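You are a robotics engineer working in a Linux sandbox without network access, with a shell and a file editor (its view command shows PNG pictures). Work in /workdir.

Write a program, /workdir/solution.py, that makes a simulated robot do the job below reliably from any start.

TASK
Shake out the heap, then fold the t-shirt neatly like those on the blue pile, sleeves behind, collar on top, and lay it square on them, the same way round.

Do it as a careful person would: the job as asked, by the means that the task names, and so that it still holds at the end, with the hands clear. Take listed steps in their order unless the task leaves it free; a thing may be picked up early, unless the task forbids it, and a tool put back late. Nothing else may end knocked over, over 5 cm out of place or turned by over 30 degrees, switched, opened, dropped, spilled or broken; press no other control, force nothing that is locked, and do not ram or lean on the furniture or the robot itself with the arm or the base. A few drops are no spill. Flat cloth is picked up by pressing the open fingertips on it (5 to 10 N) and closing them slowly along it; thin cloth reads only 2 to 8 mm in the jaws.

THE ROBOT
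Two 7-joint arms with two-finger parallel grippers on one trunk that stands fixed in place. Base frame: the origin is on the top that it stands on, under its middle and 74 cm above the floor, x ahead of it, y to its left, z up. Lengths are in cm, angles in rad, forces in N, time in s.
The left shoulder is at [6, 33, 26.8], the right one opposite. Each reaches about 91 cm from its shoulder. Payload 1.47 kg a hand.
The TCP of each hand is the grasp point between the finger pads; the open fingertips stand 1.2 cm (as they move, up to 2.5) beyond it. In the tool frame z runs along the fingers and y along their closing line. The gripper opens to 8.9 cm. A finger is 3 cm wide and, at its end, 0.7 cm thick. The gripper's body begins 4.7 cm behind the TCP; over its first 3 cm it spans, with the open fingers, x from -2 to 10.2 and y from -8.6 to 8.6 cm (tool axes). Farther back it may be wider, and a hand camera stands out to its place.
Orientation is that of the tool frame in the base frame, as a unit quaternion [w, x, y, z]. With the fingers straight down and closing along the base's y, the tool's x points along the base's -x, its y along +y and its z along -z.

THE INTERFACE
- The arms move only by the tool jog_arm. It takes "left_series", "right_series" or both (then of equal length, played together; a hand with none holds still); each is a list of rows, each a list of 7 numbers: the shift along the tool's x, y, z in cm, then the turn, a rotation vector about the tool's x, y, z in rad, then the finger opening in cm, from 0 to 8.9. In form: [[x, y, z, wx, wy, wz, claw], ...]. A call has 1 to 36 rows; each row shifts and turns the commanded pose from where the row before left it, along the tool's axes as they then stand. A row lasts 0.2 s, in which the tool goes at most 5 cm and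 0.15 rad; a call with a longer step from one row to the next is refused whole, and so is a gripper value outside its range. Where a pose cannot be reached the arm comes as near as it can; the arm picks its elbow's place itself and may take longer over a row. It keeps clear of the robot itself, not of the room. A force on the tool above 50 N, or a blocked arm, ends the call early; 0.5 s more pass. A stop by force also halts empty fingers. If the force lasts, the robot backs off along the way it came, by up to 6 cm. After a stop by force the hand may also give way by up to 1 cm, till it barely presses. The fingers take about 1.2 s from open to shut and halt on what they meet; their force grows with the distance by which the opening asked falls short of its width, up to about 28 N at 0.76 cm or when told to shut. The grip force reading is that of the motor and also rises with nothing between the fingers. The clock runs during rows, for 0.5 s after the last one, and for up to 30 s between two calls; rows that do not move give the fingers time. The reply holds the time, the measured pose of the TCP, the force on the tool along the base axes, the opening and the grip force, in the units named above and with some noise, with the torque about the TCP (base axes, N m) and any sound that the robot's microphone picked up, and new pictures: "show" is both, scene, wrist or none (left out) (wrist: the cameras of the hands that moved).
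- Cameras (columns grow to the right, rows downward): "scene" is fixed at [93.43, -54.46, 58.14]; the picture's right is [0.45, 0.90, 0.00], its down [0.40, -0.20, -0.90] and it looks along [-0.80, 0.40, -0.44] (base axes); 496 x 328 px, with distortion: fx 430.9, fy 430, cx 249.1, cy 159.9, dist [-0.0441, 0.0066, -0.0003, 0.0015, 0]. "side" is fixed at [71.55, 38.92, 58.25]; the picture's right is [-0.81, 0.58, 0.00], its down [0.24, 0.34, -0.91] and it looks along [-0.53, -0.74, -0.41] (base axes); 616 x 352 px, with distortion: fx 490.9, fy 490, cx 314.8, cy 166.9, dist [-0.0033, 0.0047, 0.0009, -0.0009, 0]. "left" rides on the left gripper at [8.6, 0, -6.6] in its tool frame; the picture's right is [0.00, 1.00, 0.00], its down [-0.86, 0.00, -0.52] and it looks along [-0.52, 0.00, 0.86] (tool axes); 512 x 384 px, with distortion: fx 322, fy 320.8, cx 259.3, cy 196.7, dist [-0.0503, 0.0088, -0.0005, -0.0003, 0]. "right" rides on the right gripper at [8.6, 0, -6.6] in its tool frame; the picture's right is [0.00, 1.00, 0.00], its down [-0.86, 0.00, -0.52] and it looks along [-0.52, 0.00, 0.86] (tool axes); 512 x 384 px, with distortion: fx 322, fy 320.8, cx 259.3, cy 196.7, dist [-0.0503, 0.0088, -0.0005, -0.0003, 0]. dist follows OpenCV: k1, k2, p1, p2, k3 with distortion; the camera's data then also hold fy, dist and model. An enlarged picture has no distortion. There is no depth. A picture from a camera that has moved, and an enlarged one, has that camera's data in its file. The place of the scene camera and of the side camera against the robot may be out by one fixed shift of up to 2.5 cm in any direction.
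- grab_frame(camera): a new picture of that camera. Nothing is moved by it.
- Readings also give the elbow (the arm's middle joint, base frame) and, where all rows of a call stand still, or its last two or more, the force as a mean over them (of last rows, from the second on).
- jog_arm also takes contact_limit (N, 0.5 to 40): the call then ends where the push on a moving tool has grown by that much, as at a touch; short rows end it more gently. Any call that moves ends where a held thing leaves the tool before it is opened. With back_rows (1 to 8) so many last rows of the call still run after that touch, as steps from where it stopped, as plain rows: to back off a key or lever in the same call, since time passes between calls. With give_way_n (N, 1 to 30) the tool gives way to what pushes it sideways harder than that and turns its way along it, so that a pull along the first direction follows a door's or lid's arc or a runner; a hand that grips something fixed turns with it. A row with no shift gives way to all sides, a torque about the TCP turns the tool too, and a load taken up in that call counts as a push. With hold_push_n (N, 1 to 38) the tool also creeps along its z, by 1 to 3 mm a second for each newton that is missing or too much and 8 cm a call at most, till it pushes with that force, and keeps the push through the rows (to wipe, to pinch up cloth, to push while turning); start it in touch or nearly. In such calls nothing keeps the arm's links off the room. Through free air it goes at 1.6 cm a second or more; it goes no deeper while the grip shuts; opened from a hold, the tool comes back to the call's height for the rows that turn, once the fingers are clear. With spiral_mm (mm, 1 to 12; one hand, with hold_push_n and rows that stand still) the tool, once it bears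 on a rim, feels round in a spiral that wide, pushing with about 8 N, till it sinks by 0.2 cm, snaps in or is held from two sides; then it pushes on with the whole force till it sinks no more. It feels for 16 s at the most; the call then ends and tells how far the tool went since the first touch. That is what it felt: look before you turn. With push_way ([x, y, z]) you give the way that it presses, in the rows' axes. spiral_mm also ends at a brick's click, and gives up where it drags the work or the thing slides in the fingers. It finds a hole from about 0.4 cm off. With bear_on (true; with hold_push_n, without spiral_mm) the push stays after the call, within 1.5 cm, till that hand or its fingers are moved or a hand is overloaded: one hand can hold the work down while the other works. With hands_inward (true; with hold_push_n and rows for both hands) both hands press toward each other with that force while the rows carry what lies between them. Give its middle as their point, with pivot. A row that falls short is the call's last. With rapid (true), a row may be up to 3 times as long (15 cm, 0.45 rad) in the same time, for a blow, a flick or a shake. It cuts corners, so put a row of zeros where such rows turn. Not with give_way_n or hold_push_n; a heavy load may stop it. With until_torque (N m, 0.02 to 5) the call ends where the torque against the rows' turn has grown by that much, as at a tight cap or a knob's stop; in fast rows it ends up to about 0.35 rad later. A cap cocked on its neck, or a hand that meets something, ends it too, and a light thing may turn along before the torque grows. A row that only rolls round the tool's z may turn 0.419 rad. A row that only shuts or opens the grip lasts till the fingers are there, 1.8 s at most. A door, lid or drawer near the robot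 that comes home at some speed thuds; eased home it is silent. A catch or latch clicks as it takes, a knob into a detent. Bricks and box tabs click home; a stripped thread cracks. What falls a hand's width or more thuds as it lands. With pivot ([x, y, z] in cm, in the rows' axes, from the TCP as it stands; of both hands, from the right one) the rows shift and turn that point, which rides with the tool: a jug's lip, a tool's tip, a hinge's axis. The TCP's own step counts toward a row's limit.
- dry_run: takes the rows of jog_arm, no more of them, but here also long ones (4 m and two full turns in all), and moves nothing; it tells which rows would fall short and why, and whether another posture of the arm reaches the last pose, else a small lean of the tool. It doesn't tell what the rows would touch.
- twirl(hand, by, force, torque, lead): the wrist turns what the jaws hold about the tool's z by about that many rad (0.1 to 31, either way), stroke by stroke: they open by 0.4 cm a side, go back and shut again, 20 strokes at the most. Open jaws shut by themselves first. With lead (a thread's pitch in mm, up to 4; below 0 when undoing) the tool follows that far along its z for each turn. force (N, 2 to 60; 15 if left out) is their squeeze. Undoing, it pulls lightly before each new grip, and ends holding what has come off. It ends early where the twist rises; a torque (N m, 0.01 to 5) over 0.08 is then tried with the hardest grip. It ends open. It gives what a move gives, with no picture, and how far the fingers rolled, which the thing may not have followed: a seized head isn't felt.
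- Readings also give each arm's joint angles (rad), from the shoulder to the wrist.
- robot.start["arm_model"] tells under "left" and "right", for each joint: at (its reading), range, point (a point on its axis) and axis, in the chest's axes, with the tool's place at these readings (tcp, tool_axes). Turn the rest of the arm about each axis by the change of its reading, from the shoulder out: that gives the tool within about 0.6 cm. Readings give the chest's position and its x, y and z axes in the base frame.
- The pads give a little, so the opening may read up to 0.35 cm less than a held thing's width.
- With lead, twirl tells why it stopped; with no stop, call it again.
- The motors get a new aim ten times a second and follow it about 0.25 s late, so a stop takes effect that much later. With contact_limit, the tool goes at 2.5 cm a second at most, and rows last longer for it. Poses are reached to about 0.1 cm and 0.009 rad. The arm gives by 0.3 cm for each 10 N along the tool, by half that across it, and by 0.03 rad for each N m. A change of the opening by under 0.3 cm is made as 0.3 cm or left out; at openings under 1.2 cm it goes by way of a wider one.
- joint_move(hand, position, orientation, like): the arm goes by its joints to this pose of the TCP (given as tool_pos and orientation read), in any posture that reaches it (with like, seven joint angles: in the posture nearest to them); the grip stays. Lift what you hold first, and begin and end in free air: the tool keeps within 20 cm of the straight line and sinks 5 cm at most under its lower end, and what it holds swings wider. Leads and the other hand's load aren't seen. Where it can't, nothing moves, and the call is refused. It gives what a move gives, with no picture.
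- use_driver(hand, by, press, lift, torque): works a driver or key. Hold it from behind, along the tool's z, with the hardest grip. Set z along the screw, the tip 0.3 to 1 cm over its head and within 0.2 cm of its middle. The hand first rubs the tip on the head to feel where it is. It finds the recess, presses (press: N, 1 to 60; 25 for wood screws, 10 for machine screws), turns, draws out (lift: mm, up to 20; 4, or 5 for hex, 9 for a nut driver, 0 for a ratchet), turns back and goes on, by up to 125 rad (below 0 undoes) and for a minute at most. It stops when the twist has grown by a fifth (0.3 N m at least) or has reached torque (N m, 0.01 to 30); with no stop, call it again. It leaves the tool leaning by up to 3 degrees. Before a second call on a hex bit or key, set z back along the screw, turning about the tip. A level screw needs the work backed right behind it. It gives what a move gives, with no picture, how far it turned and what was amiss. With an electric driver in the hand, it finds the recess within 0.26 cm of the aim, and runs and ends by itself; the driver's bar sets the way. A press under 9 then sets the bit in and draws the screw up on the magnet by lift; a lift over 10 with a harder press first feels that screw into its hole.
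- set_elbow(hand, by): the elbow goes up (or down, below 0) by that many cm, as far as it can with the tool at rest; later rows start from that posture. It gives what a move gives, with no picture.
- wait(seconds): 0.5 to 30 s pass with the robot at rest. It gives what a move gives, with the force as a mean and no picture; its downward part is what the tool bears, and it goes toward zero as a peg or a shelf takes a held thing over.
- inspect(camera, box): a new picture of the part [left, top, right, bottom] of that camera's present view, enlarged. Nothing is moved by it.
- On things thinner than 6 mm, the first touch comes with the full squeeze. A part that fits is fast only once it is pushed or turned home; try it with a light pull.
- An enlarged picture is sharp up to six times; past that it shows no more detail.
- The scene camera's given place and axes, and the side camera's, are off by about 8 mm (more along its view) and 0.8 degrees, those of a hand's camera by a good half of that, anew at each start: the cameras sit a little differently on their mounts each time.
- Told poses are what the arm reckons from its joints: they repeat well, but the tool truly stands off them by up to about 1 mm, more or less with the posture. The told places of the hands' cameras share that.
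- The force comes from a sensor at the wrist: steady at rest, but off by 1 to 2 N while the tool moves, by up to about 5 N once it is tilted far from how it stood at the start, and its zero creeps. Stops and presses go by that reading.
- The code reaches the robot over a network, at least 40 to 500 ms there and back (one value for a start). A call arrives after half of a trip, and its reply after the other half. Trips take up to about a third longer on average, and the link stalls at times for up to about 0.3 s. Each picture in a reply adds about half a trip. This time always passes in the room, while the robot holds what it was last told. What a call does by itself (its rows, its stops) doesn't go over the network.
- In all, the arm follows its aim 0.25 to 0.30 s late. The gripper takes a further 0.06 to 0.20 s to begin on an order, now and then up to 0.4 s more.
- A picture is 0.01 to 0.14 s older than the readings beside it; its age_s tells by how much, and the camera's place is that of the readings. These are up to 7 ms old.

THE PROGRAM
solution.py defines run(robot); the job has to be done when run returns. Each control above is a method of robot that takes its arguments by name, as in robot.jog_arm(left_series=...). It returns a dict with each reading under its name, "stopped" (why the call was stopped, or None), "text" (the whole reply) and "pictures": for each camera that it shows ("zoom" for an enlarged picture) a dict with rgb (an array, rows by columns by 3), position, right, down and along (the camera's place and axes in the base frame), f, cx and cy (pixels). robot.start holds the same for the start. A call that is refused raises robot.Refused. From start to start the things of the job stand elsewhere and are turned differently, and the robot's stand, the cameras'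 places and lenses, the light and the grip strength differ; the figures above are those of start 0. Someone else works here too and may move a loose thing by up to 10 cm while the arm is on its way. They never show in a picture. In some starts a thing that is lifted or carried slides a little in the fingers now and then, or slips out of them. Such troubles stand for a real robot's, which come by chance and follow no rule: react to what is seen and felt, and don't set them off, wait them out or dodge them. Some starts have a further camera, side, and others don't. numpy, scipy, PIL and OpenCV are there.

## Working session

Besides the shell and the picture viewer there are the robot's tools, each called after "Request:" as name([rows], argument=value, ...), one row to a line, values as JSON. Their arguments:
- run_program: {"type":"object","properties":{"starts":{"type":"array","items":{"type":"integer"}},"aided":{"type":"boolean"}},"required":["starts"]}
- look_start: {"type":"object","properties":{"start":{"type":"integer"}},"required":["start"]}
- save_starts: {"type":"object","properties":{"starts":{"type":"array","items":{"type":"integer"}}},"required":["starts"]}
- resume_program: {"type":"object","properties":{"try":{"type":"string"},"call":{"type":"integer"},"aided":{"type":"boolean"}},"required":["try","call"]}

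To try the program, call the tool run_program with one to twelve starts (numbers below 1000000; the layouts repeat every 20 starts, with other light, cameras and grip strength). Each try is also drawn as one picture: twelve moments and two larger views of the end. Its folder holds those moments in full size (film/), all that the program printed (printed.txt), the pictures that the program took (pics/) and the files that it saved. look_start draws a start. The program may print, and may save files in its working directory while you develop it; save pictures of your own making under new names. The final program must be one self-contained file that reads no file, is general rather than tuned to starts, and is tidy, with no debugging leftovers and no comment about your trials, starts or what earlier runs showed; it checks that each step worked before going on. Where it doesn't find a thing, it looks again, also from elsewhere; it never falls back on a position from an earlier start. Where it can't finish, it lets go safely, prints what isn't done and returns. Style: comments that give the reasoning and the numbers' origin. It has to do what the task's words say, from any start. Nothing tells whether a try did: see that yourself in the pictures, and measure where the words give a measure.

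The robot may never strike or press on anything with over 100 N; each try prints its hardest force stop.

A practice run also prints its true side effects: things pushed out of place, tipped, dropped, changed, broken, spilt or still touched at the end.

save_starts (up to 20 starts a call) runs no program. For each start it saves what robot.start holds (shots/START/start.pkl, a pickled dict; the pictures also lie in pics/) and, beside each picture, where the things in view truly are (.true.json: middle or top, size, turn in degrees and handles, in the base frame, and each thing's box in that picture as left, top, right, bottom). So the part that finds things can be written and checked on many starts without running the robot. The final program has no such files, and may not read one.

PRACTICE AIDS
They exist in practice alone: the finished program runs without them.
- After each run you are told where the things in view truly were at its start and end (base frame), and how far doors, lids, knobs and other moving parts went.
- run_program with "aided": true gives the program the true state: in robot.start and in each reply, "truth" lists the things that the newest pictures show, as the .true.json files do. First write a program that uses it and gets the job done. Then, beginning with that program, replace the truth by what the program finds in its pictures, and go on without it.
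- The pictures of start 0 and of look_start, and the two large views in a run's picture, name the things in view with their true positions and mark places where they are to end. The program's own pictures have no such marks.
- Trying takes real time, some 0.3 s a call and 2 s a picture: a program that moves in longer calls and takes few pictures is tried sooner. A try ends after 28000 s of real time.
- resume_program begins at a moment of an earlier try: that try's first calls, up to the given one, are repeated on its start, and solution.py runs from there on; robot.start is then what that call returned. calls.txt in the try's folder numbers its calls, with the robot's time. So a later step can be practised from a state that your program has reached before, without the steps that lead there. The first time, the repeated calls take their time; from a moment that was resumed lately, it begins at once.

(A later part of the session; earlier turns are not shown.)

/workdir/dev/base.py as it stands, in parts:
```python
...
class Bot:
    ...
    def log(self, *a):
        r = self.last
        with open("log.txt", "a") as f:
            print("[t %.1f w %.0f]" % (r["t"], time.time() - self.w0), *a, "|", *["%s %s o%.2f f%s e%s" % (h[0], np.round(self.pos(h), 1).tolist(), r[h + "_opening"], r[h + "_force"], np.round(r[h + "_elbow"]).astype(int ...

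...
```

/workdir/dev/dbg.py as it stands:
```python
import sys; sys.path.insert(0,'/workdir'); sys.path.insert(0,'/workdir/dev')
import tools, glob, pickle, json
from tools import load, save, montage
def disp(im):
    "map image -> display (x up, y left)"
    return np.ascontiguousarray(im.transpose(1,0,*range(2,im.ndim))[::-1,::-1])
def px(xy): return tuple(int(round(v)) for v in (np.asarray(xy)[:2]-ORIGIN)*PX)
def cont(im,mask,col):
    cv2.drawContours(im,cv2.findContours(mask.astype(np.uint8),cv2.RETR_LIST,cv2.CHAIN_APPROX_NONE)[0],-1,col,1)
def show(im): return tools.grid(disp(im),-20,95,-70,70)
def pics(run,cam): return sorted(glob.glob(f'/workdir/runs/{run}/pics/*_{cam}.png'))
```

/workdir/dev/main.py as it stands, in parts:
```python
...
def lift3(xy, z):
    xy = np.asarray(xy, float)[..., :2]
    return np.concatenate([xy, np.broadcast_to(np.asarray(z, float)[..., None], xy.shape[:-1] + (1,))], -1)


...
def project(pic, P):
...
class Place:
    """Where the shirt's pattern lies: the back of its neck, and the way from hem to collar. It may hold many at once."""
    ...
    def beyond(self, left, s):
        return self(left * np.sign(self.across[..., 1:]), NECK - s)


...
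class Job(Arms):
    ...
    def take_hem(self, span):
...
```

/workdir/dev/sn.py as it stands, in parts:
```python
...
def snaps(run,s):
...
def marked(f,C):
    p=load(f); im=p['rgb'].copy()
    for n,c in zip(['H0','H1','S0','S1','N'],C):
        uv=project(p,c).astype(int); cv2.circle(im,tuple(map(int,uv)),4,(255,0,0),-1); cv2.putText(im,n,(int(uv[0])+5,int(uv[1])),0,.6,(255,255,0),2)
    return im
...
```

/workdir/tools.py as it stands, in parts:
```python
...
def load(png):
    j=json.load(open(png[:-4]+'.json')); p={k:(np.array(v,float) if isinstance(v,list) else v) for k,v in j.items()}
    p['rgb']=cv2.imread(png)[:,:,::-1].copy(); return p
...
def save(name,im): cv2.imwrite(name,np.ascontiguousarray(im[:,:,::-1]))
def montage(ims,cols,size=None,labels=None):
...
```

View /workdir/v/o.jpg

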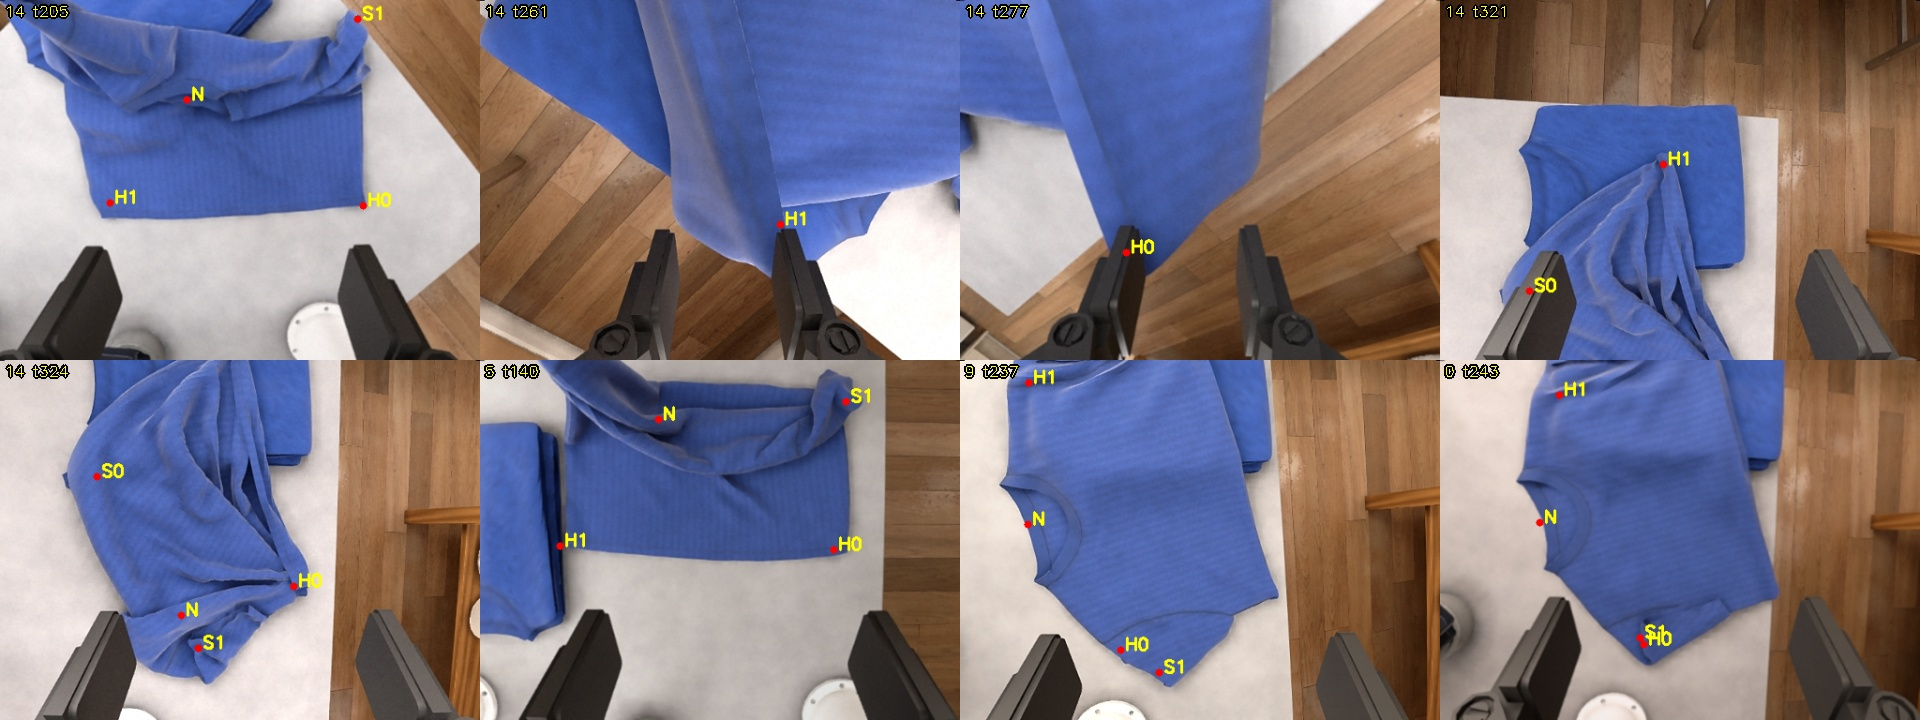

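```bash
cd /workdir/dev; cat > hk.py <<'E'
exec(open('/workdir/dev/sn.py').read().split("if __name__")[0])
ims=[];labs=[]
for a in sys.argv[1:]:
    run,s=a.split(':')
    txt=open(f'/workdir/runs/{run}_start{s}/log.txt').read()
    for m in re.finditer(r'\[t ([\d.]+) w \d+\] fold line',txt):
        t0=float(m[1])
        for tt,f,C in [x for x in snaps(run,s) if t0<x[0]<t0+30][:2]:
            im=marked(f,C)[130:384,90:430]; ims.append(cv2.resize(im,None,fx=1.4,fy=1.4,interpolation=cv2.INTER_CUBIC)); labs.append(f'{a} t{tt:.0f} {f.split("_")[-1][0]} H z {C[0,2]:.0f},{C[1,2]:.0f}')
save('/workdir/v/o.jpg',montage(ims,4,(476,356),labs))
E
python3 hk.py 025:14 025:2 025:9 025:0 025:15; for s in 2 9 0 15 14; do P=1 T=1 W=230 ../lg 025 $s | grep -A4 "fold line"; done
```

```text
178 fold line [7. -11.] 180 [array([41.2, 9.5]),array([41.5,-31.5])] [-9,-9] | l [66,11,4] o0.35 r [67,-33,5] o0.35 q3 -0.3 -1.9 
181 T l [[65.8,-36.6,1.5],[65.7,7.8,-12.6],[26.5,13.3,3.6],[24.5,-34.5,1.1]] [24.6,-7.8,0.2] 0.61 6.3 | l [58,11,14] o3.97 r [67,-33,5] o0.35 q3 -0.2 -1.9 
194 pinched body 0.43 | l [41,9,3] o0.43 r [67,-33,5] o0.35 q3 -0.2 -1.9 
197 T r [[63.9,-35.4,-10.3],[64.9,9.4,-11.1],[27.2,13.2,3.6],[24.5,-34.5,1.1]] [24.7,-7.7,0.2] 0.57 6.2 | l [41,9,3] o0.43 r [59,-33,15] o3.97 q3 -0.2 -1.9 
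206 pinched body 0.35 | l [41,9,3] o0.43 r [42,-31,3] o0.35 q3 -0.2 -1.7 
173 fold line [9. -10.] 188 [array([40.9,15.2]),array([46.6,-25.4])] [-7,-3] | l [65,19,9] o0.39 r [71,-22,8] o0.33 q3 -0.3 -2.1 
177 T r [[67.6,-23.1,-0.4],[63.7,20.7,5.5],[19.8,18.5,0.4],[28.3,-28.7,0.9]] [27.0,-4.5,0.2] 0.63 7.9 | l [65,19,9] o0.39 r [63,-23,19] o3.99 q3 -0.3 -2.0 
189 pinched body 0.33 | l [65,19,9] o0.39 r [47,-25,3] o0.33 q3 -0.3 -1.9 
193 T l [[67.2,-23.5,-0.2],[64.6,14.7,-8.0],[19.8,18.5,0.4],[28.5,-28.5,0.9]] [27.1,-4.5,0.2] 0.62 5.9 | l [57,18,19] o3.99 r [47,-25,3] o0.33 q3 -0.3 -1.9 
206 pinched body 0.36 | l [41,15,3] o0.36 r [47,-25,3] o0.33 q3 -0.2 -1.9 
185 fold line [12. -11.] 196 [array([39.9,18.3]),array([51.6,-21. ])] [-7,-4] | l [63,26,8] o0.33 r [75,-16,9] o0.35 q3 -0.4 -2.3 
188 T l [[76.2,-18.5,4.9],[63.7,22.0,-7.4],[17.2,18.5,0.6],[34.7,-26.4,0.1]] [28.6,-2.7,0.2] 0.62 7.4 | l [55,24,18] o4.05 r [75,-16,8] o0.35 q3 -0.3 -2.3 
198 pinched body 0.40 | l [40,18,3] o0.40 r [75,-16,8] o0.35 q3 -0.2 -2.3 
201 T r [[75.0,-12.1,-5.2],[63.1,23.3,-5.8],[17.3,18.3,0.6],[34.7,-26.4,0.1]] [28.6,-2.7,0.2] 0.61 5.7 | l [40,18,3] o0.40 r [68,-18,18] o3.95 q3 -0.2 -2.2 
210 pinched body 0.35 | l [40,18,3] o0.40 r [52,-21,3] o0.35 q3 -0.2 -2.2 
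187 fold line [7. -11.] 180 [array([41. , 9.5]),array([41.1,-31.5])] [-10,-10] | l [66,11,4] o0.37 r [66,-32,4] o0.41 q3 0.0 -1.7 
190 T l [[65.2,-35.2,1.2],[65.1,8.7,-13.1],[24.0,13.7,3.4],[24.3,-32.8,0.9]] [26.1,-6.6,0.2] 0.59 5.7 | l [58,11,14] o3.94 r [66,-32,4] o0.41 q3 0.1 -1.7 
199 pinched body 0.41 | l [41,9,3] o0.41 r [66,-32,4] o0.41 q3 0.2 -1.7 
202 T r [[65.0,-34.7,-9.7],[64.7,9.7,-11.5],[24.3,13.6,3.3],[24.3,-32.8,0.9]] [26.1,-6.5,0.2] 0.55 5.7 | l [41,9,3] o0.41 r [58,-32,14] o4.01 q3 0.2 -1.7 
215 pinched body 0.37 | l [41,9,3] o0.41 r [41,-31,3] o0.37 q3 0.2 -1.6 
257 fold line [15. -10.] 180 [array([49.8,10.5]),array([49.4,-30.5])] [-1,-8] | l [75,10,8] o0.40 r [75,-31,5] o0.49 q3 -0.3 -0.6 
260 T l [[73.2,-33.2,1.5],[63.4,9.5,14.7],[31.9,15.7,0.8],[32.2,-32.2,1.0]] [33.1,-7.0,0.2] 0.54 16.7 | l [67,10,19] o3.96 r [75,-30,5] o0.49 q3 -0.2 -0.6 
273 pinched body 0.32 | l [50,10,7] o0.32 r [74,-30,5] o0.40 q3 -0.3 -0.6 
276 T r [[62.6,-30.9,12.7],[49.9,9.5,4.3],[31.9,15.7,0.8],[32.2,-32.2,1.0]] [33.1,-7.0,0.2] 0.46 13.5 | l [50,11,7] o0.32 r [67,-30,15] o4.00 q3 -0.3 -0.7 
286 pinched body 0.29 | l [50,11,7] o0.32 r [50,-30,3] o0.29 q3 -0.3 -0.8 
```

View /workdir/v/o.jpg

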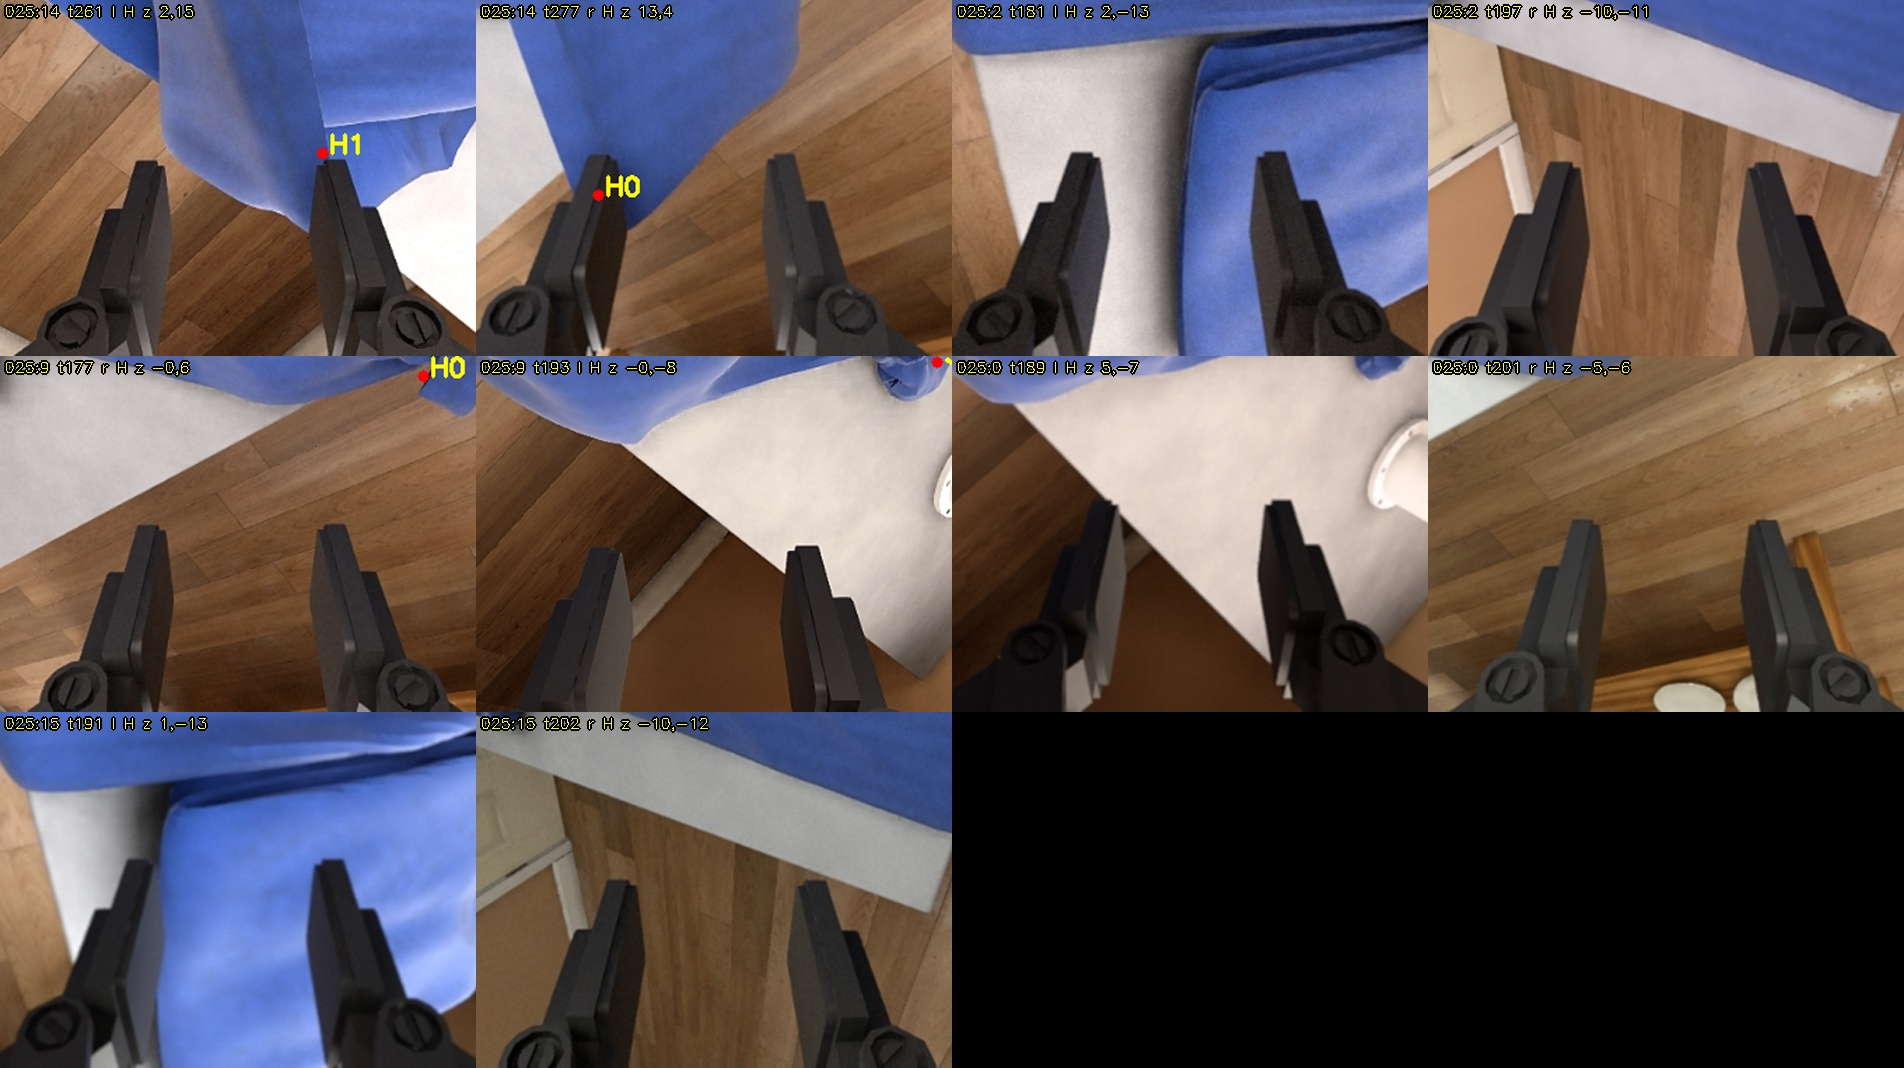

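```bash
cd /workdir/dev; cat > hm.py <<'E'
exec(open('/workdir/dev/sn.py').read().split("if __name__")[0])
ims=[];labs=[]
for a in sys.argv[1:]:
    run,s=a.split(':')
    txt=open(f'/workdir/runs/{run}_start{s}/log.txt').read()
    m=list(re.finditer(r'\[t ([\d.]+) w \d+\] edge \[.*?\] \d+ \[\s*(\S+)\s+(\S+?)\s*\] (\d+)',txt))[0]
    t0=float(m[1]); q=Place([float(m[2]),float(m[3])],np.radians(float(m[4])))
    tt,f,C=[x for x in snaps(run,s) if abs(x[0]-t0)<1][0]; p=load(f)
    g=re.search(r'pinched hem (\S+) (\S+) \| l (\[.*?\]) \S+ r (\[.*?\])',txt[m.end():]) or re.search(r'()()- take_hem.*?\| l (\[.*?\]) \S+ r (\[.*?\])',txt[m.end():])
    u,v=np.meshgrid(np.arange(28,-28,-1/17),np.arange(12,-4,-1/17))
    at=project(p,lift3(q.beyond(u[...,None],v[...,None]),0.3)).astype(np.float32)
    im=cv2.remap(p['rgb'],at[...,0],at[...,1],cv2.INTER_CUBIC); im=np.clip((im.astype(float)-30)*1.5,0,255).astype(np.uint8)
    def P(x): d=np.asarray(x[:2],float)-q.neck; return (int((28-d@(q.beyond(1,0)-q.neck))*17),int((12+d@q.up)*17))
    for c in C[:2]: cv2.circle(im,P(c),4,(255,0,0),-1)
    if g:
        for k in (3,4): cv2.circle(im,P(ast.literal_eval(g[k])),6,(255,255,0),1)
    ims.append(im); labs.append(a+(f' {g[1]} {g[2]}' if g else '')+f' z {C[0,2]} {C[1,2]}')
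save('/workdir/v/o.jpg',montage(ims,2,(952,272),labs))
E
python3 hm.py 025:14 024:9 025:2 025:9 025:0 025:15 025:5 024:14; P=1 T=1 W=230 ../lg 024 9 | grep -A6 " edge" | head -12
```

```text
137 edge [27. -15.] 188 [30.2 -11.6] 186 46.0 2.6 | l [50,5,32] o0.39 r [31,-15,40] o8.88 q3 -0.3 -0.2 
165 span 44.9 | l [30,-11,68] o0.33 r [30,-55,68] o0.21 q3 0.0 -0.4 
172 glided | l [22,14,70] o0.33 r [28,-30,70] o0.24 q3 0.3 -0.2 
180 fold line [9. -10.] 188 [array([40.2,15.1]),array([46.6,-25.4])] [-7,-3] | l [66,20,5] o0.33 r [72,-23,9] o0.21 q3 -0.4 -1.9 
182 T r [[70.5,-25.4,18.8],[64.6,21.5,2.4],[21.0,18.9,0.2],[29.6,-27.3,0.2]] [25.5,-3.0,0.2] 0.62 18.8 | l [66,20,5] o0.33 r [72,-23,21] o3.99 q3 -0.4 -1.9 
202 T l [[46.8,-27.9,0.7],[62.6,20.9,14.5],[21.0,18.9,0.2],[29.6,-27.3,0.2]] [25.5,-2.9,0.2] 0.5 15.4 | l [66,20,16] o4.05 r [47,-25,3] o0.48 q3 -0.4 -1.8 
223 glided | l [32,17,41] o0.33 r [10,-22,41] o0.33 q3 -0.3 0.0 
```

View /workdir/v/o.jpg

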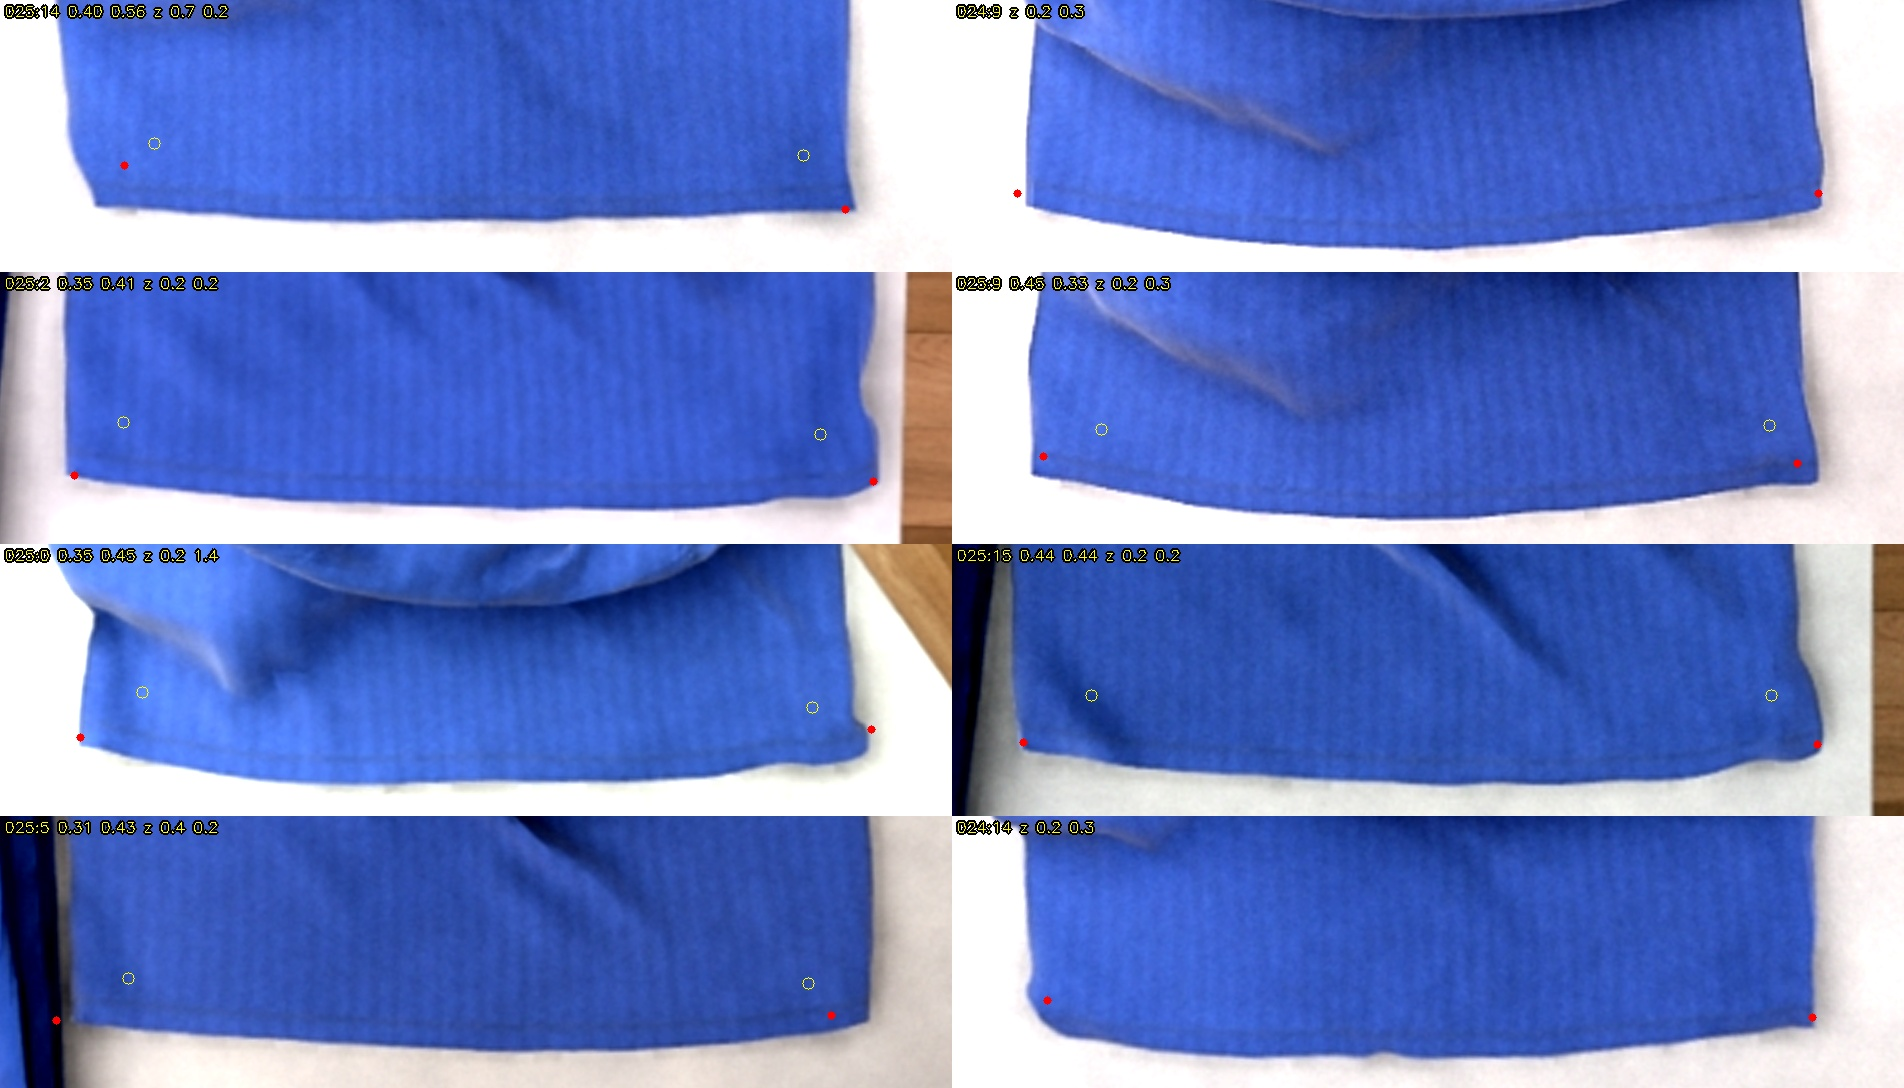

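```bash
cd /workdir; grep -n -i "block" -r runs/025_start14/calls.txt | cut -c1-600; ls runs/025_start14/film; grep -l -i "blocked" runs/0*/log.txt; grep -h -i "blocked" runs/0*/log.txt | cut -c1-260; cat dev/p3.py | head -40; ls shots/14 shots/14/pics
```

```text
00_0s.png
01_22s.png
02_43s.png
03_65s.png
04_86s.png
05_110s.png
06_137s.png
07_163s.png
08_198s.png
09_250s.png
10_296s.png
11_342s.png
runs/004_start12/log.txt
runs/004_start14/log.txt
runs/004_start17/log.txt
runs/004_start5/log.txt
runs/004_start9/log.txt
runs/005_start0/log.txt
runs/005_start12/log.txt
runs/005_start5/log.txt
runs/005_start9/log.txt
runs/009_start12/log.txt
runs/010_start15/log.txt
runs/014_start17/log.txt
runs/025_start14/log.txt
[t 15.0 w 18] go [1.047, -0.504, -0.686, 2.063, 0.237, 1.175, -0.962] | l [34.6, 33.7, 48.4] o8.88 f[0.0, -0.4, 0.2] r [44.9, -14.9, 40.6] o8.88 f[0.8, 0.4, 0.6] stopped in row 12 (left hand): the arm was blocked (forearm on something outside); the commanded p
[t 10.8 w 13] go [0.284, -0.583, 0.047, 1.686, 0.017, 1.494, 0.01] | l [38.4, 20.8, 59.3] o8.87 f[0.1, -0.1, 0.0] r [38.0, -21.5, 59.6] o8.87 f[0.3, -0.4, 0.7] stopped in row 2 (left hand): the arm was blocked (forearm on something outside); the commanded pose
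[t 12.7 w 16] go [0.382, -0.595, -0.023, 1.766, 0.028, 1.442, -0.058] | l [37.7, 22.6, 58.6] o8.87 f[0.2, -0.1, -0.4] r [39.1, -20.2, 57.0] o8.87 f[2.0, 0.1, -1.7] stopped in row 3 (left hand): the arm was blocked (forearm on something outside); the commanded 
[t 14.0 w 16] go [1.196, -0.36, -0.801, 1.969, 0.281, 1.19, -1.14] | l [32.5, 37.0, 50.0] o8.89 f[-0.1, -1.2, -0.4] r [46.8, -11.5, 39.0] o8.89 f[-1.1, 2.9, -1.3] stopped in row 13 (left hand): the arm was blocked (forearm on something outside); the commanded 
[t 15.5 w 18] go [1.033, -0.524, -0.675, 2.08, 0.222, 1.169, -0.934] | l [34.6, 33.2, 48.1] o8.89 f[-0.1, 0.5, 0.3] r [44.6, -15.4, 40.5] o8.89 f[0.0, 0.2, 0.3] stopped in row 12 (left hand): the arm was blocked (forearm on something outside); the commanded po
[t 9.2 w 11] go [0.387, -0.572, -0.045, 1.852, 0.127, 1.346, -0.29] | l [40.8, 17.9, 54.1] o8.88 f[0.2, 0.5, 0.1] r [36.3, -26.2, 57.6] o8.88 f[-0.2, -0.4, 0.0] stopped in row 5 (left hand): the arm was blocked; the commanded pose is now the measured one
[t 10.5 w 13] go [0.407, -0.724, -0.136, 1.922, 0.077, 1.391, -0.075] | l [39.7, 20.6, 53.7] o8.88 f[0.1, 0.5, 0.1] r [37.8, -23.8, 54.9] o8.88 f[0.7, 0.4, -1.5] stopped in row 3 (left hand): the arm was blocked (forearm on something outside); the commanded po
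[t 10.7 w 11] look right {'own_corners': [[40.4, -31.2, 0.5], [30.9, -26.1, 0.2], [47.7, -21.5, 1.2], [33.9, -34.5, 0.1]], 'neck': [27.1, -15.4, 0.4], 'lies_open': 0.12} | l [36.8, 30.4, 55.4] o8.88 f[0.4, 0.3, -0.1] r [41.2, -20.3, 39.3] o8.88 f[-0.2, 0.0, -0
[t 99.2 w 741] over | l [28.2, -23.8, 18.4] o4.53 f[-1.3, 4.1, 1.6] r [28.9, -34.6, 19.0] o4.40 f[1.4, -3.4, -1.2] stopped in row 11 (left hand): the arm was blocked (hand on the other arm); the commanded pose is now the measured one
[t 10.5 w 11] look right {'own_corners': [[56.1, -12.7, 0.5], [45.4, -14.3, 0.2], [56.0, -0.6, 1.2], [52.9, -19.2, 0.1]], 'neck': [36.0, -8.2, 0.4], 'lies_open': 0.12} | l [36.6, 31.2, 54.4] o8.88 f[-0.1, -0.2, 0.0] r [46.4, -8.5, 36.2] o8.88 f[0.4, 1.1, -0.7]
[t 11.0 w 12] look right {'own_corners': [[61.1, -9.5, 0.4], [50.6, -12.4, 0.2], [59.5, 2.5, 1.2], [58.6, -16.3, 0.1]], 'neck': [40.5, -7.4, 0.4], 'lies_open': 0.12} | l [36.6, 31.3, 54.5] o8.89 f[-0.1, 0.7, 1.1] r [47.8, -7.4, 36.0] o8.89 f[0.3, -0.2, -1.8] s
[t 9.5 w 10] look right {'own_corners': [[42.2, -36.5, 0.5], [32.1, -32.5, 0.2], [48.2, -26.1, 1.2], [36.0, -40.5, 0.1]], 'neck': [27.1, -22.3, 0.4], 'lies_open': 0.12} | l [38.2, 21.6, 58.8] o8.88 f[0.0, 0.3, 0.3] r [38.6, -21.4, 57.9] o8.88 f[-0.2, -0.2, -0.
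[t 80.1 w 100] STOP | l [49.1, 9.8, 42.6] o0.00 f[-0.2, -0.1, 0.3] e[20, 15, 46] r [35.0, -19.0, 42.6] o0.00 f[0.4, 0.3, 0.4] e[-3, -42, 54] stopped in row 1 (left hand): the arm was blocked (arm near the other arm); the commanded pose is now the measured one
[t 80.1 w 100] TROUBLE stopped in row 1 (left hand): the arm was blocked (arm near the other arm); the  [0.9, 0.7, -0.0, 0.9, -1.1, 2.4, 0.4] [0.7, -0.6, -0.3, 2.0, 0.1, 1.6, 0.5] [] | l [49.1, 9.8, 42.6] o0.00 f[-0.2, -0.1, 0.3] e[20, 15, 46] r [35.0, -19.0, 
[t 114.0 w 980] STOP | l [44.9, -11.4, 20.2] o4.49 f[2.7, 1.8, -0.8] e[4, 8, 43] r [43.6, -24.8, 20.8] o4.49 f[-2.5, -4.2, 3.0] e[2, -40, 56] stopped in row 10 (left hand): the arm was blocked (hand on the other arm); the commanded pose is now the measured one
[t 114.0 w 980] TROUBLE stopped in row 10 (left hand): the arm was blocked (hand on the other arm); the commanded pose is now the measured one | l [44.9, -11.4, 20.2] o4.49 f[2.7, 1.8, -0.8] e[4, 8, 43] r [43.6, -24.8, 20.8] o4.49 f[-2.5, -4.2, 3.0] e[2, -40, 
<run_path>.Trouble: stopped in row 5 (left hand): the arm was blocked (hand on the other arm); the commanded pose is now the measured one
[t 87.6 w 537] Starting again: stopped in row 3 (left hand): the arm was blocked (forearm on something outside); the commanded pose is now the measured one | l [30, 2, 57] o0.40 r [30, -70, 56] o0.49 q3 -0.1 -0.6 []
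import sys
exec(open('/workdir/dev/p1.py').read().split("if __name__")[0])
ims=[];S=list(map(int,sys.argv[1:]))
for sid in S:
    d,V=desk_of(sid); im=base_img(d); f=lambda q:(np.round(q.neck).astype(int).tolist(),round(np.degrees(q.collar)))
    span=70; hands = {"left": 0.62 * span, "right": 1 - 0.38 * span}; ends = {"left": hands["left"], "right": 0}
    t=d.for_tip('left'); c=d.for_corner(hands,ends,'right'); t2=d.for_tip('right'); fl=d.for_fold_line(); cf=d.for_cross_fold("right" if d.pile.up[1]<0.35 else "left")
    print(sid,'tip',f(t),'tipR',f(t2),'sleeve',f(c),np.round(c.beyond(hands['left'],-3)),'foldline',f(fl),[np.round(sample(d.level,fl.beyond(s*19,34.2)),1) for s in (1,-1)],'cross',f(cf))
    poly(im,[t.beyond(0,-4),t.beyond(0,14),t.beyond(20,26)],(0,160,0)); poly(im,[t2.beyond(0,-4),t2.beyond(0,14),t2.beyond(-20,26)],(0,200,200)); poly(im,[c.neck,c.beyond(ends['left'],25),c.beyond(-4,27)],(255,0,255))
    poly(im,[fl.beyond(22,18),fl.beyond(-22,18),fl.beyond(-22,64),fl.beyond(22,64)],(255,255,0)); poly(im,cf.of([(u,max(v,FOLD)) for u,v in SH]),(255,0,0))
    for s in (1,-1): cv2.circle(im,px(fl.beyond(s*19,34.2)),6,(255,255,0),-1)
    for v in (56,32): cv2.circle(im,px(cf(-HALF,v)),6,(255,0,0),-1)
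    ims.append(show(im))
save('../v/o.jpg',montage(ims,4,(420,345),S))
shots/14:
pics
start.pkl

shots/14/pics:
000_left.json
000_left.png
000_left.true.json
000_right.json
000_right.png
000_right.true.json
000_scene.json
000_scene.png
000_scene.true.json
000_side.json
000_side.png
000_side.true.json
```

View /workdir/runs/025_start14/film.png

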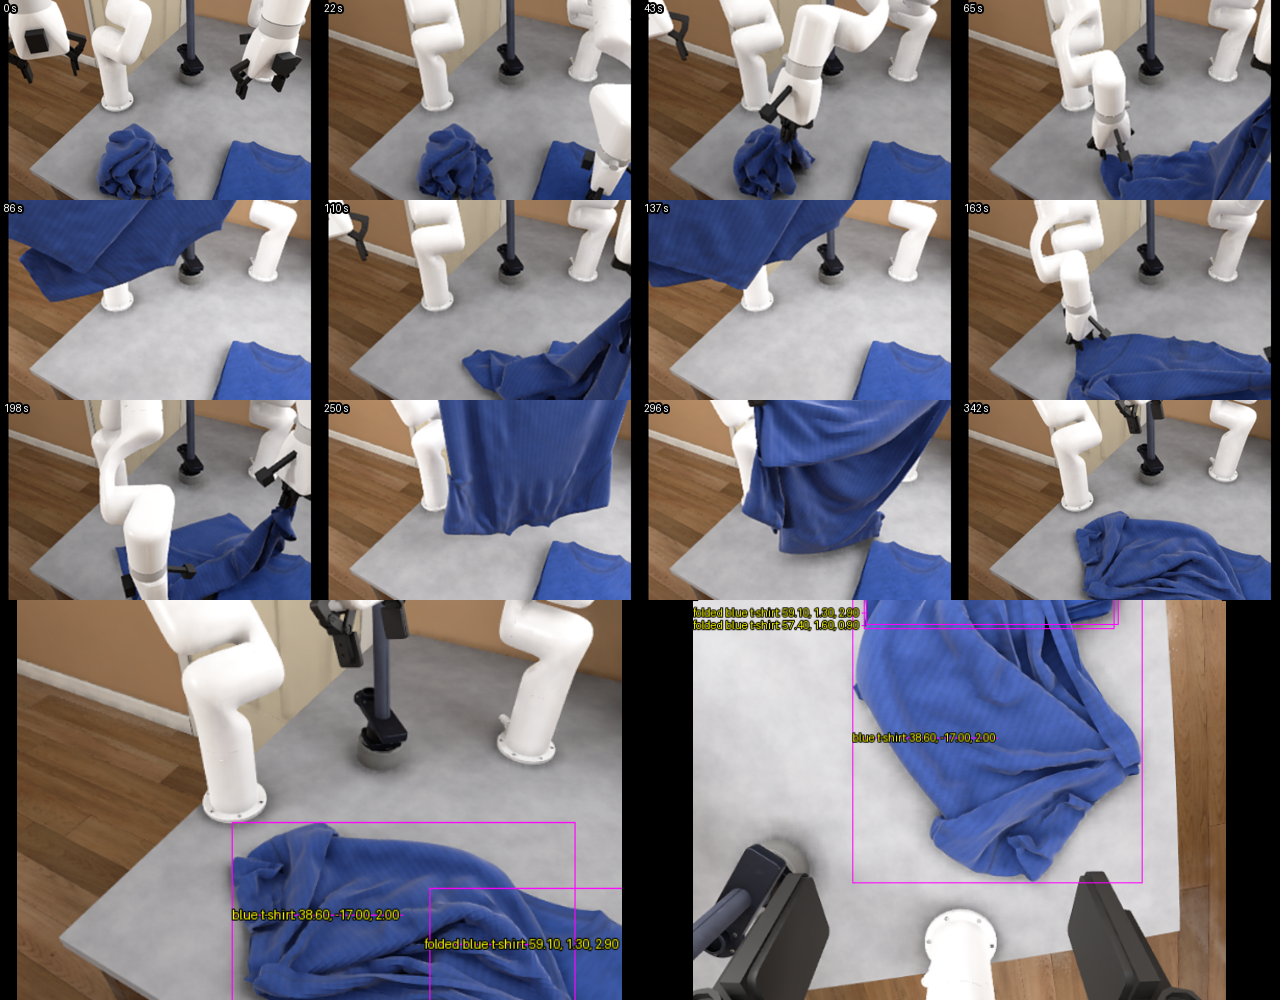

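```bash
cd /workdir/dev; ls; grep -il lamp *.py; cat mock2.py; sed -n 1,60p ../runs/025_start14/calls.txt | cut -c1-150 | sed -n 22,36p
```

```text
acts.py
armk.py
base.py
c1.py
c2.py
dbg.py
e1.py
e2.py
e3.py
e4.py
e5.py
e6.py
e7.py
e8.py
e9.py
exp23.py
h1.py
h2.py
hk.py
hm.py
ids.py
kin.py
m
m_014
m_016
m_018
m_020
m_021
m_022
m_024
m_025
main.py
maps.py
mk
mock.py
mock2.py
old
p1.py
p2.py
p3.py
pk.py
pv.py
see.py
sn.py
t1.py
t10.py
t2.py
t20.py
t21.py
t3.py
t4.py
t5.py
t6.py
t7.py
t8.py
t9.py
tail.py
main.py
import sys,os,inspect
exec(open('/workdir/dev/p1.py').read().split("if __name__")[0]); exec(open('/workdir/dev/armk.py').read())
def segd(a,b,c,d):
    t=np.linspace(0,1,8)[:,None]; return np.linalg.norm((a+t*(b-a))[:,None]-(c+t*(d-c))[None],axis=-1).min()
def fill(P):
    m=np.zeros(GRID.shape[:2],np.uint8); cv2.fillPoly(m,[np.round((np.asarray(P)-ORIGIN)*PX).astype(np.int32)],1); return m>0
def frames(): return {f.function:f.frame.f_locals for f in inspect.stack(0)[::-1]}
def say(*a):
    if 'Starting' in str(a[0]): print('   ',*a)
class Mock:
    class Refused(Exception): pass
    def __init__(s,sid):
        s.sid=sid; s.start=d=pickle.load(open(f'/workdir/shots/{sid}/start.pkl','rb')); s.r=dict(d); s.n=0; s.k=0; s.w=0
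        s.A={h:Arm(d['arm_model'][h],np.array(d['chest position'])) for h in HANDS}
        s.q={h:np.array(d[h+'_joint angles']) for h in HANDS}
        s.P={h:s.A[h].forward(s.q[h])[:2] for h in HANDS}
        s.desk,s.V=desk_of(sid); s.heap=blobs(s.V[0].blue|s.V[1].blue,100)[1]; s.t=0
        s.panel=(np.array([.08,-.94,-.33]),-66.3) if s.desk.pile.up[1]>.35 else (np.array([.75,-.574,-.326]),-57.)
    def out(s,why=None):
        for h in HANDS:
            p,R=s.P[h]; x,y,z,w=Rotation.from_matrix(R).as_quat()
            s.r[h+'_tool_pos']=p.tolist(); s.r[h+'_orientation']=[w,x,y,z]
        s.r['stopped']=why; return dict(s.r)
    def check(s):
        C={}
        for h in HANDS:
            at,M,pts,_=s.A[h].forward(s.q[h]); C[h]=[pts[0],pts[3],pts[5],pts[6],at-5*M[:,2],at-7*M[:,2]+6*M[:,0]]
        pan=min(s.panel[0]@p-s.panel[1] for p in C['left'][1:])
        gap=min(segd(*C['left'][i:i+2],*C['right'][j:j+2]) for i in range(5) for j in range(5))
        pole=min(segd(*C[h][i:i+2],np.zeros(3),100*UP) for i in range(5) for h in HANDS)
        return pan,gap,pole
    def jog_arm(s,left_series=None,right_series=None,**kw):
        ser={'left':left_series,'right':right_series}; worst={h:0 for h in HANDS}; cl=[]; dq=0; why=None; F=frames(); j7=0
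        for i in range(len(left_series or right_series)):
            s.t+=.2
            for h in HANDS:
                if ser[h]:
                    r=np.array(ser[h][i]); p,R=s.P[h]; k=3 if kw.get('rapid') else 1
                    assert np.linalg.norm(r[:3])<=5*k and np.linalg.norm(r[3:6])<=.15*k
                    s.P[h]=(p+R@r[:3],R@Rotation.from_rotvec(r[3:6]).as_matrix()); s.r[h+'_opening']=max(r[6],.4)
                    q0=s.q[h].copy(); q0[2]*=0.9
                    q,e=s.A[h].solve(*s.P[h],q0,25); dq=max(dq,np.abs(q-s.q[h]).max()/k); s.q[h]=q; worst[h]=max(worst[h],e); j7=max(j7,abs(q[6]))
            cl.append(s.check())
            if 'stretch' in F and np.linalg.norm(s.P['left'][0]-s.P['right'][0])>{86:SEQ[s.k][0],52:45}.get(F['stretch']['most'],40.5): why='as much as was asked'; s.k+=F['stretch']['most']==86; break
            if 'survey' in F and 'contact_limit' in kw and s.P['left'][0][2]<6.3: why='as much as was asked'; break
        cl=np.array(cl); cl[:,0]+=99*(cl[:,0]>cl[0,0]-.7); cl=np.min(cl,0); s.n+=1; s.t+=.7
        bad=max(worst.values())>0.5 or cl[0]<(16 if s.desk.pile.up[1]>.35 else 13) or cl[1]<14 or cl[2]<13 or dq>0.45 or j7>2.9
        if bad or os.environ.get('ALL'): print('  ',s.n,len(left_series or right_series),'/'.join([k for k in F if hasattr(Job,k) and k not in('work','go')]),'ik',*[round(w,1) for w in worst.values()],'pan %.0f gap %.0f pole %.0f'%tuple(cl),'dq %.2f j7 %.1f'%(dq,j7),*[np.round(s.P[h][0]).astype(int) for h in HANDS])
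        return s.out(why)
    def wait(s,seconds):
        s.w+=1; s.t+=.7; f=0
        if s.w%2==0: f=SEQ[s.k][1]; s.k+=1
        return dict(s.out(),left_force=[0,0,f],right_force=[0,0,0])
    def joint_move(s,hand,position,orientation,like):
        w,x,y,z=orientation; s.P[hand]=(np.array(position),Rotation.from_quat([x,y,z,w]).as_matrix())
        s.q[hand],e=s.A[hand].solve(*s.P[hand],like,200); return s.out()
    def grab_frame(s,camera):
        F=frames(); p,R=s.P[camera]; pic=dict(s.start['pictures'][camera])
        pic.update(position=p+R@CAM_AT,right=R[:,1],down=R@[-.856,0,-.517],along=R@[-.517,0,.856])
        uv=np.stack(np.meshgrid(np.arange(0,512,2),np.arange(0,384,2)),-1).reshape(-1,2)
        K=np.array([[pic["f"],0,pic["cx"]],[0,pic.get("fy",pic["f"]),pic["cy"]],[0,0,1.0]])
        n=cv2.undistortPoints(uv.astype(float).reshape(-1,1,2),K,np.asarray(pic["dist"],float))[:,0]; r=n[:,:1]*pic["right"]+n[:,1:]*pic["down"]+pic["along"]
        at=lambda m,z: sample(m,pic['position']+r*((z-pic['position'][2])/np.minimum(r[:,2],-.01))[:,None])>.5
        m=s.heap
        if 'find_corner' in F: L=F['find_corner']; o=L['out']; t=np.array([-o[1],o[0]]); m=fill([L['near'],L['near']-14*o+12*t,L['near']-14*o-12*t])
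        elif 'find_hem' in F: m=fill(F['find_hem']['q'].of([(-23.5,64),(23.5,64),(23.5,34),(-23.5,34)]))
        elif 'take_side' in F: m=fill(F['take_side']['q'].of([(u,max(v,FOLD)) for u,v in SH]))
        elif 'check' in F: m=s.desk.off_pile<0
        pm=fill(s.desk.pile.of(PILE)); im=np.zeros((len(r),3),np.uint8); im[:]=(140,90,50); im[at(s.desk.table,0)]=190; im[at(m,.5)|at(pm,3.9)|at(pm,0)]=(50,70,170)
        pic['rgb']=cv2.resize(im.reshape(192,256,3),(512,384)); return dict(s.out(),pictures={camera:pic})
neckline=lambda v,q:(1,np.zeros(2))
ATTEMPTS=1; SEQ=[(70,0)]+[(63,0),(43,0),(43,0)]
for sid in map(int,sys.argv[1:]):
    print(sid); m=Mock(sid)
    if os.environ.get('MIRROR'):
        j=Job(m); j.take_from_table(j.survey()); j.grip['left']='body'; SEQ[:]=[(65,0),(45,0),(45,0)]
        try: j.attempt(False)
        except Trouble as t: print('   ',t)
    else: run(m)
    pass; print('   calls',m.n,'t %.0f'%m.t)
22 65.0 s jog_arm
23 68.1 s jog_arm
24 71.8 s jog_arm
25 77.4 s jog_arm
26 85.9 s jog_arm
27 87.6 s jog_arm
28 91.2 s jog_arm
29 94.5 s jog_arm
30 99.6 s jog_arm
31 103.4 s jog_arm
32 109.6 s jog_arm
33 112.9 s jog_arm
34 113.3 s grab_frame
35 116.4 s jog_arm
36 119.4 s jog_arm
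```

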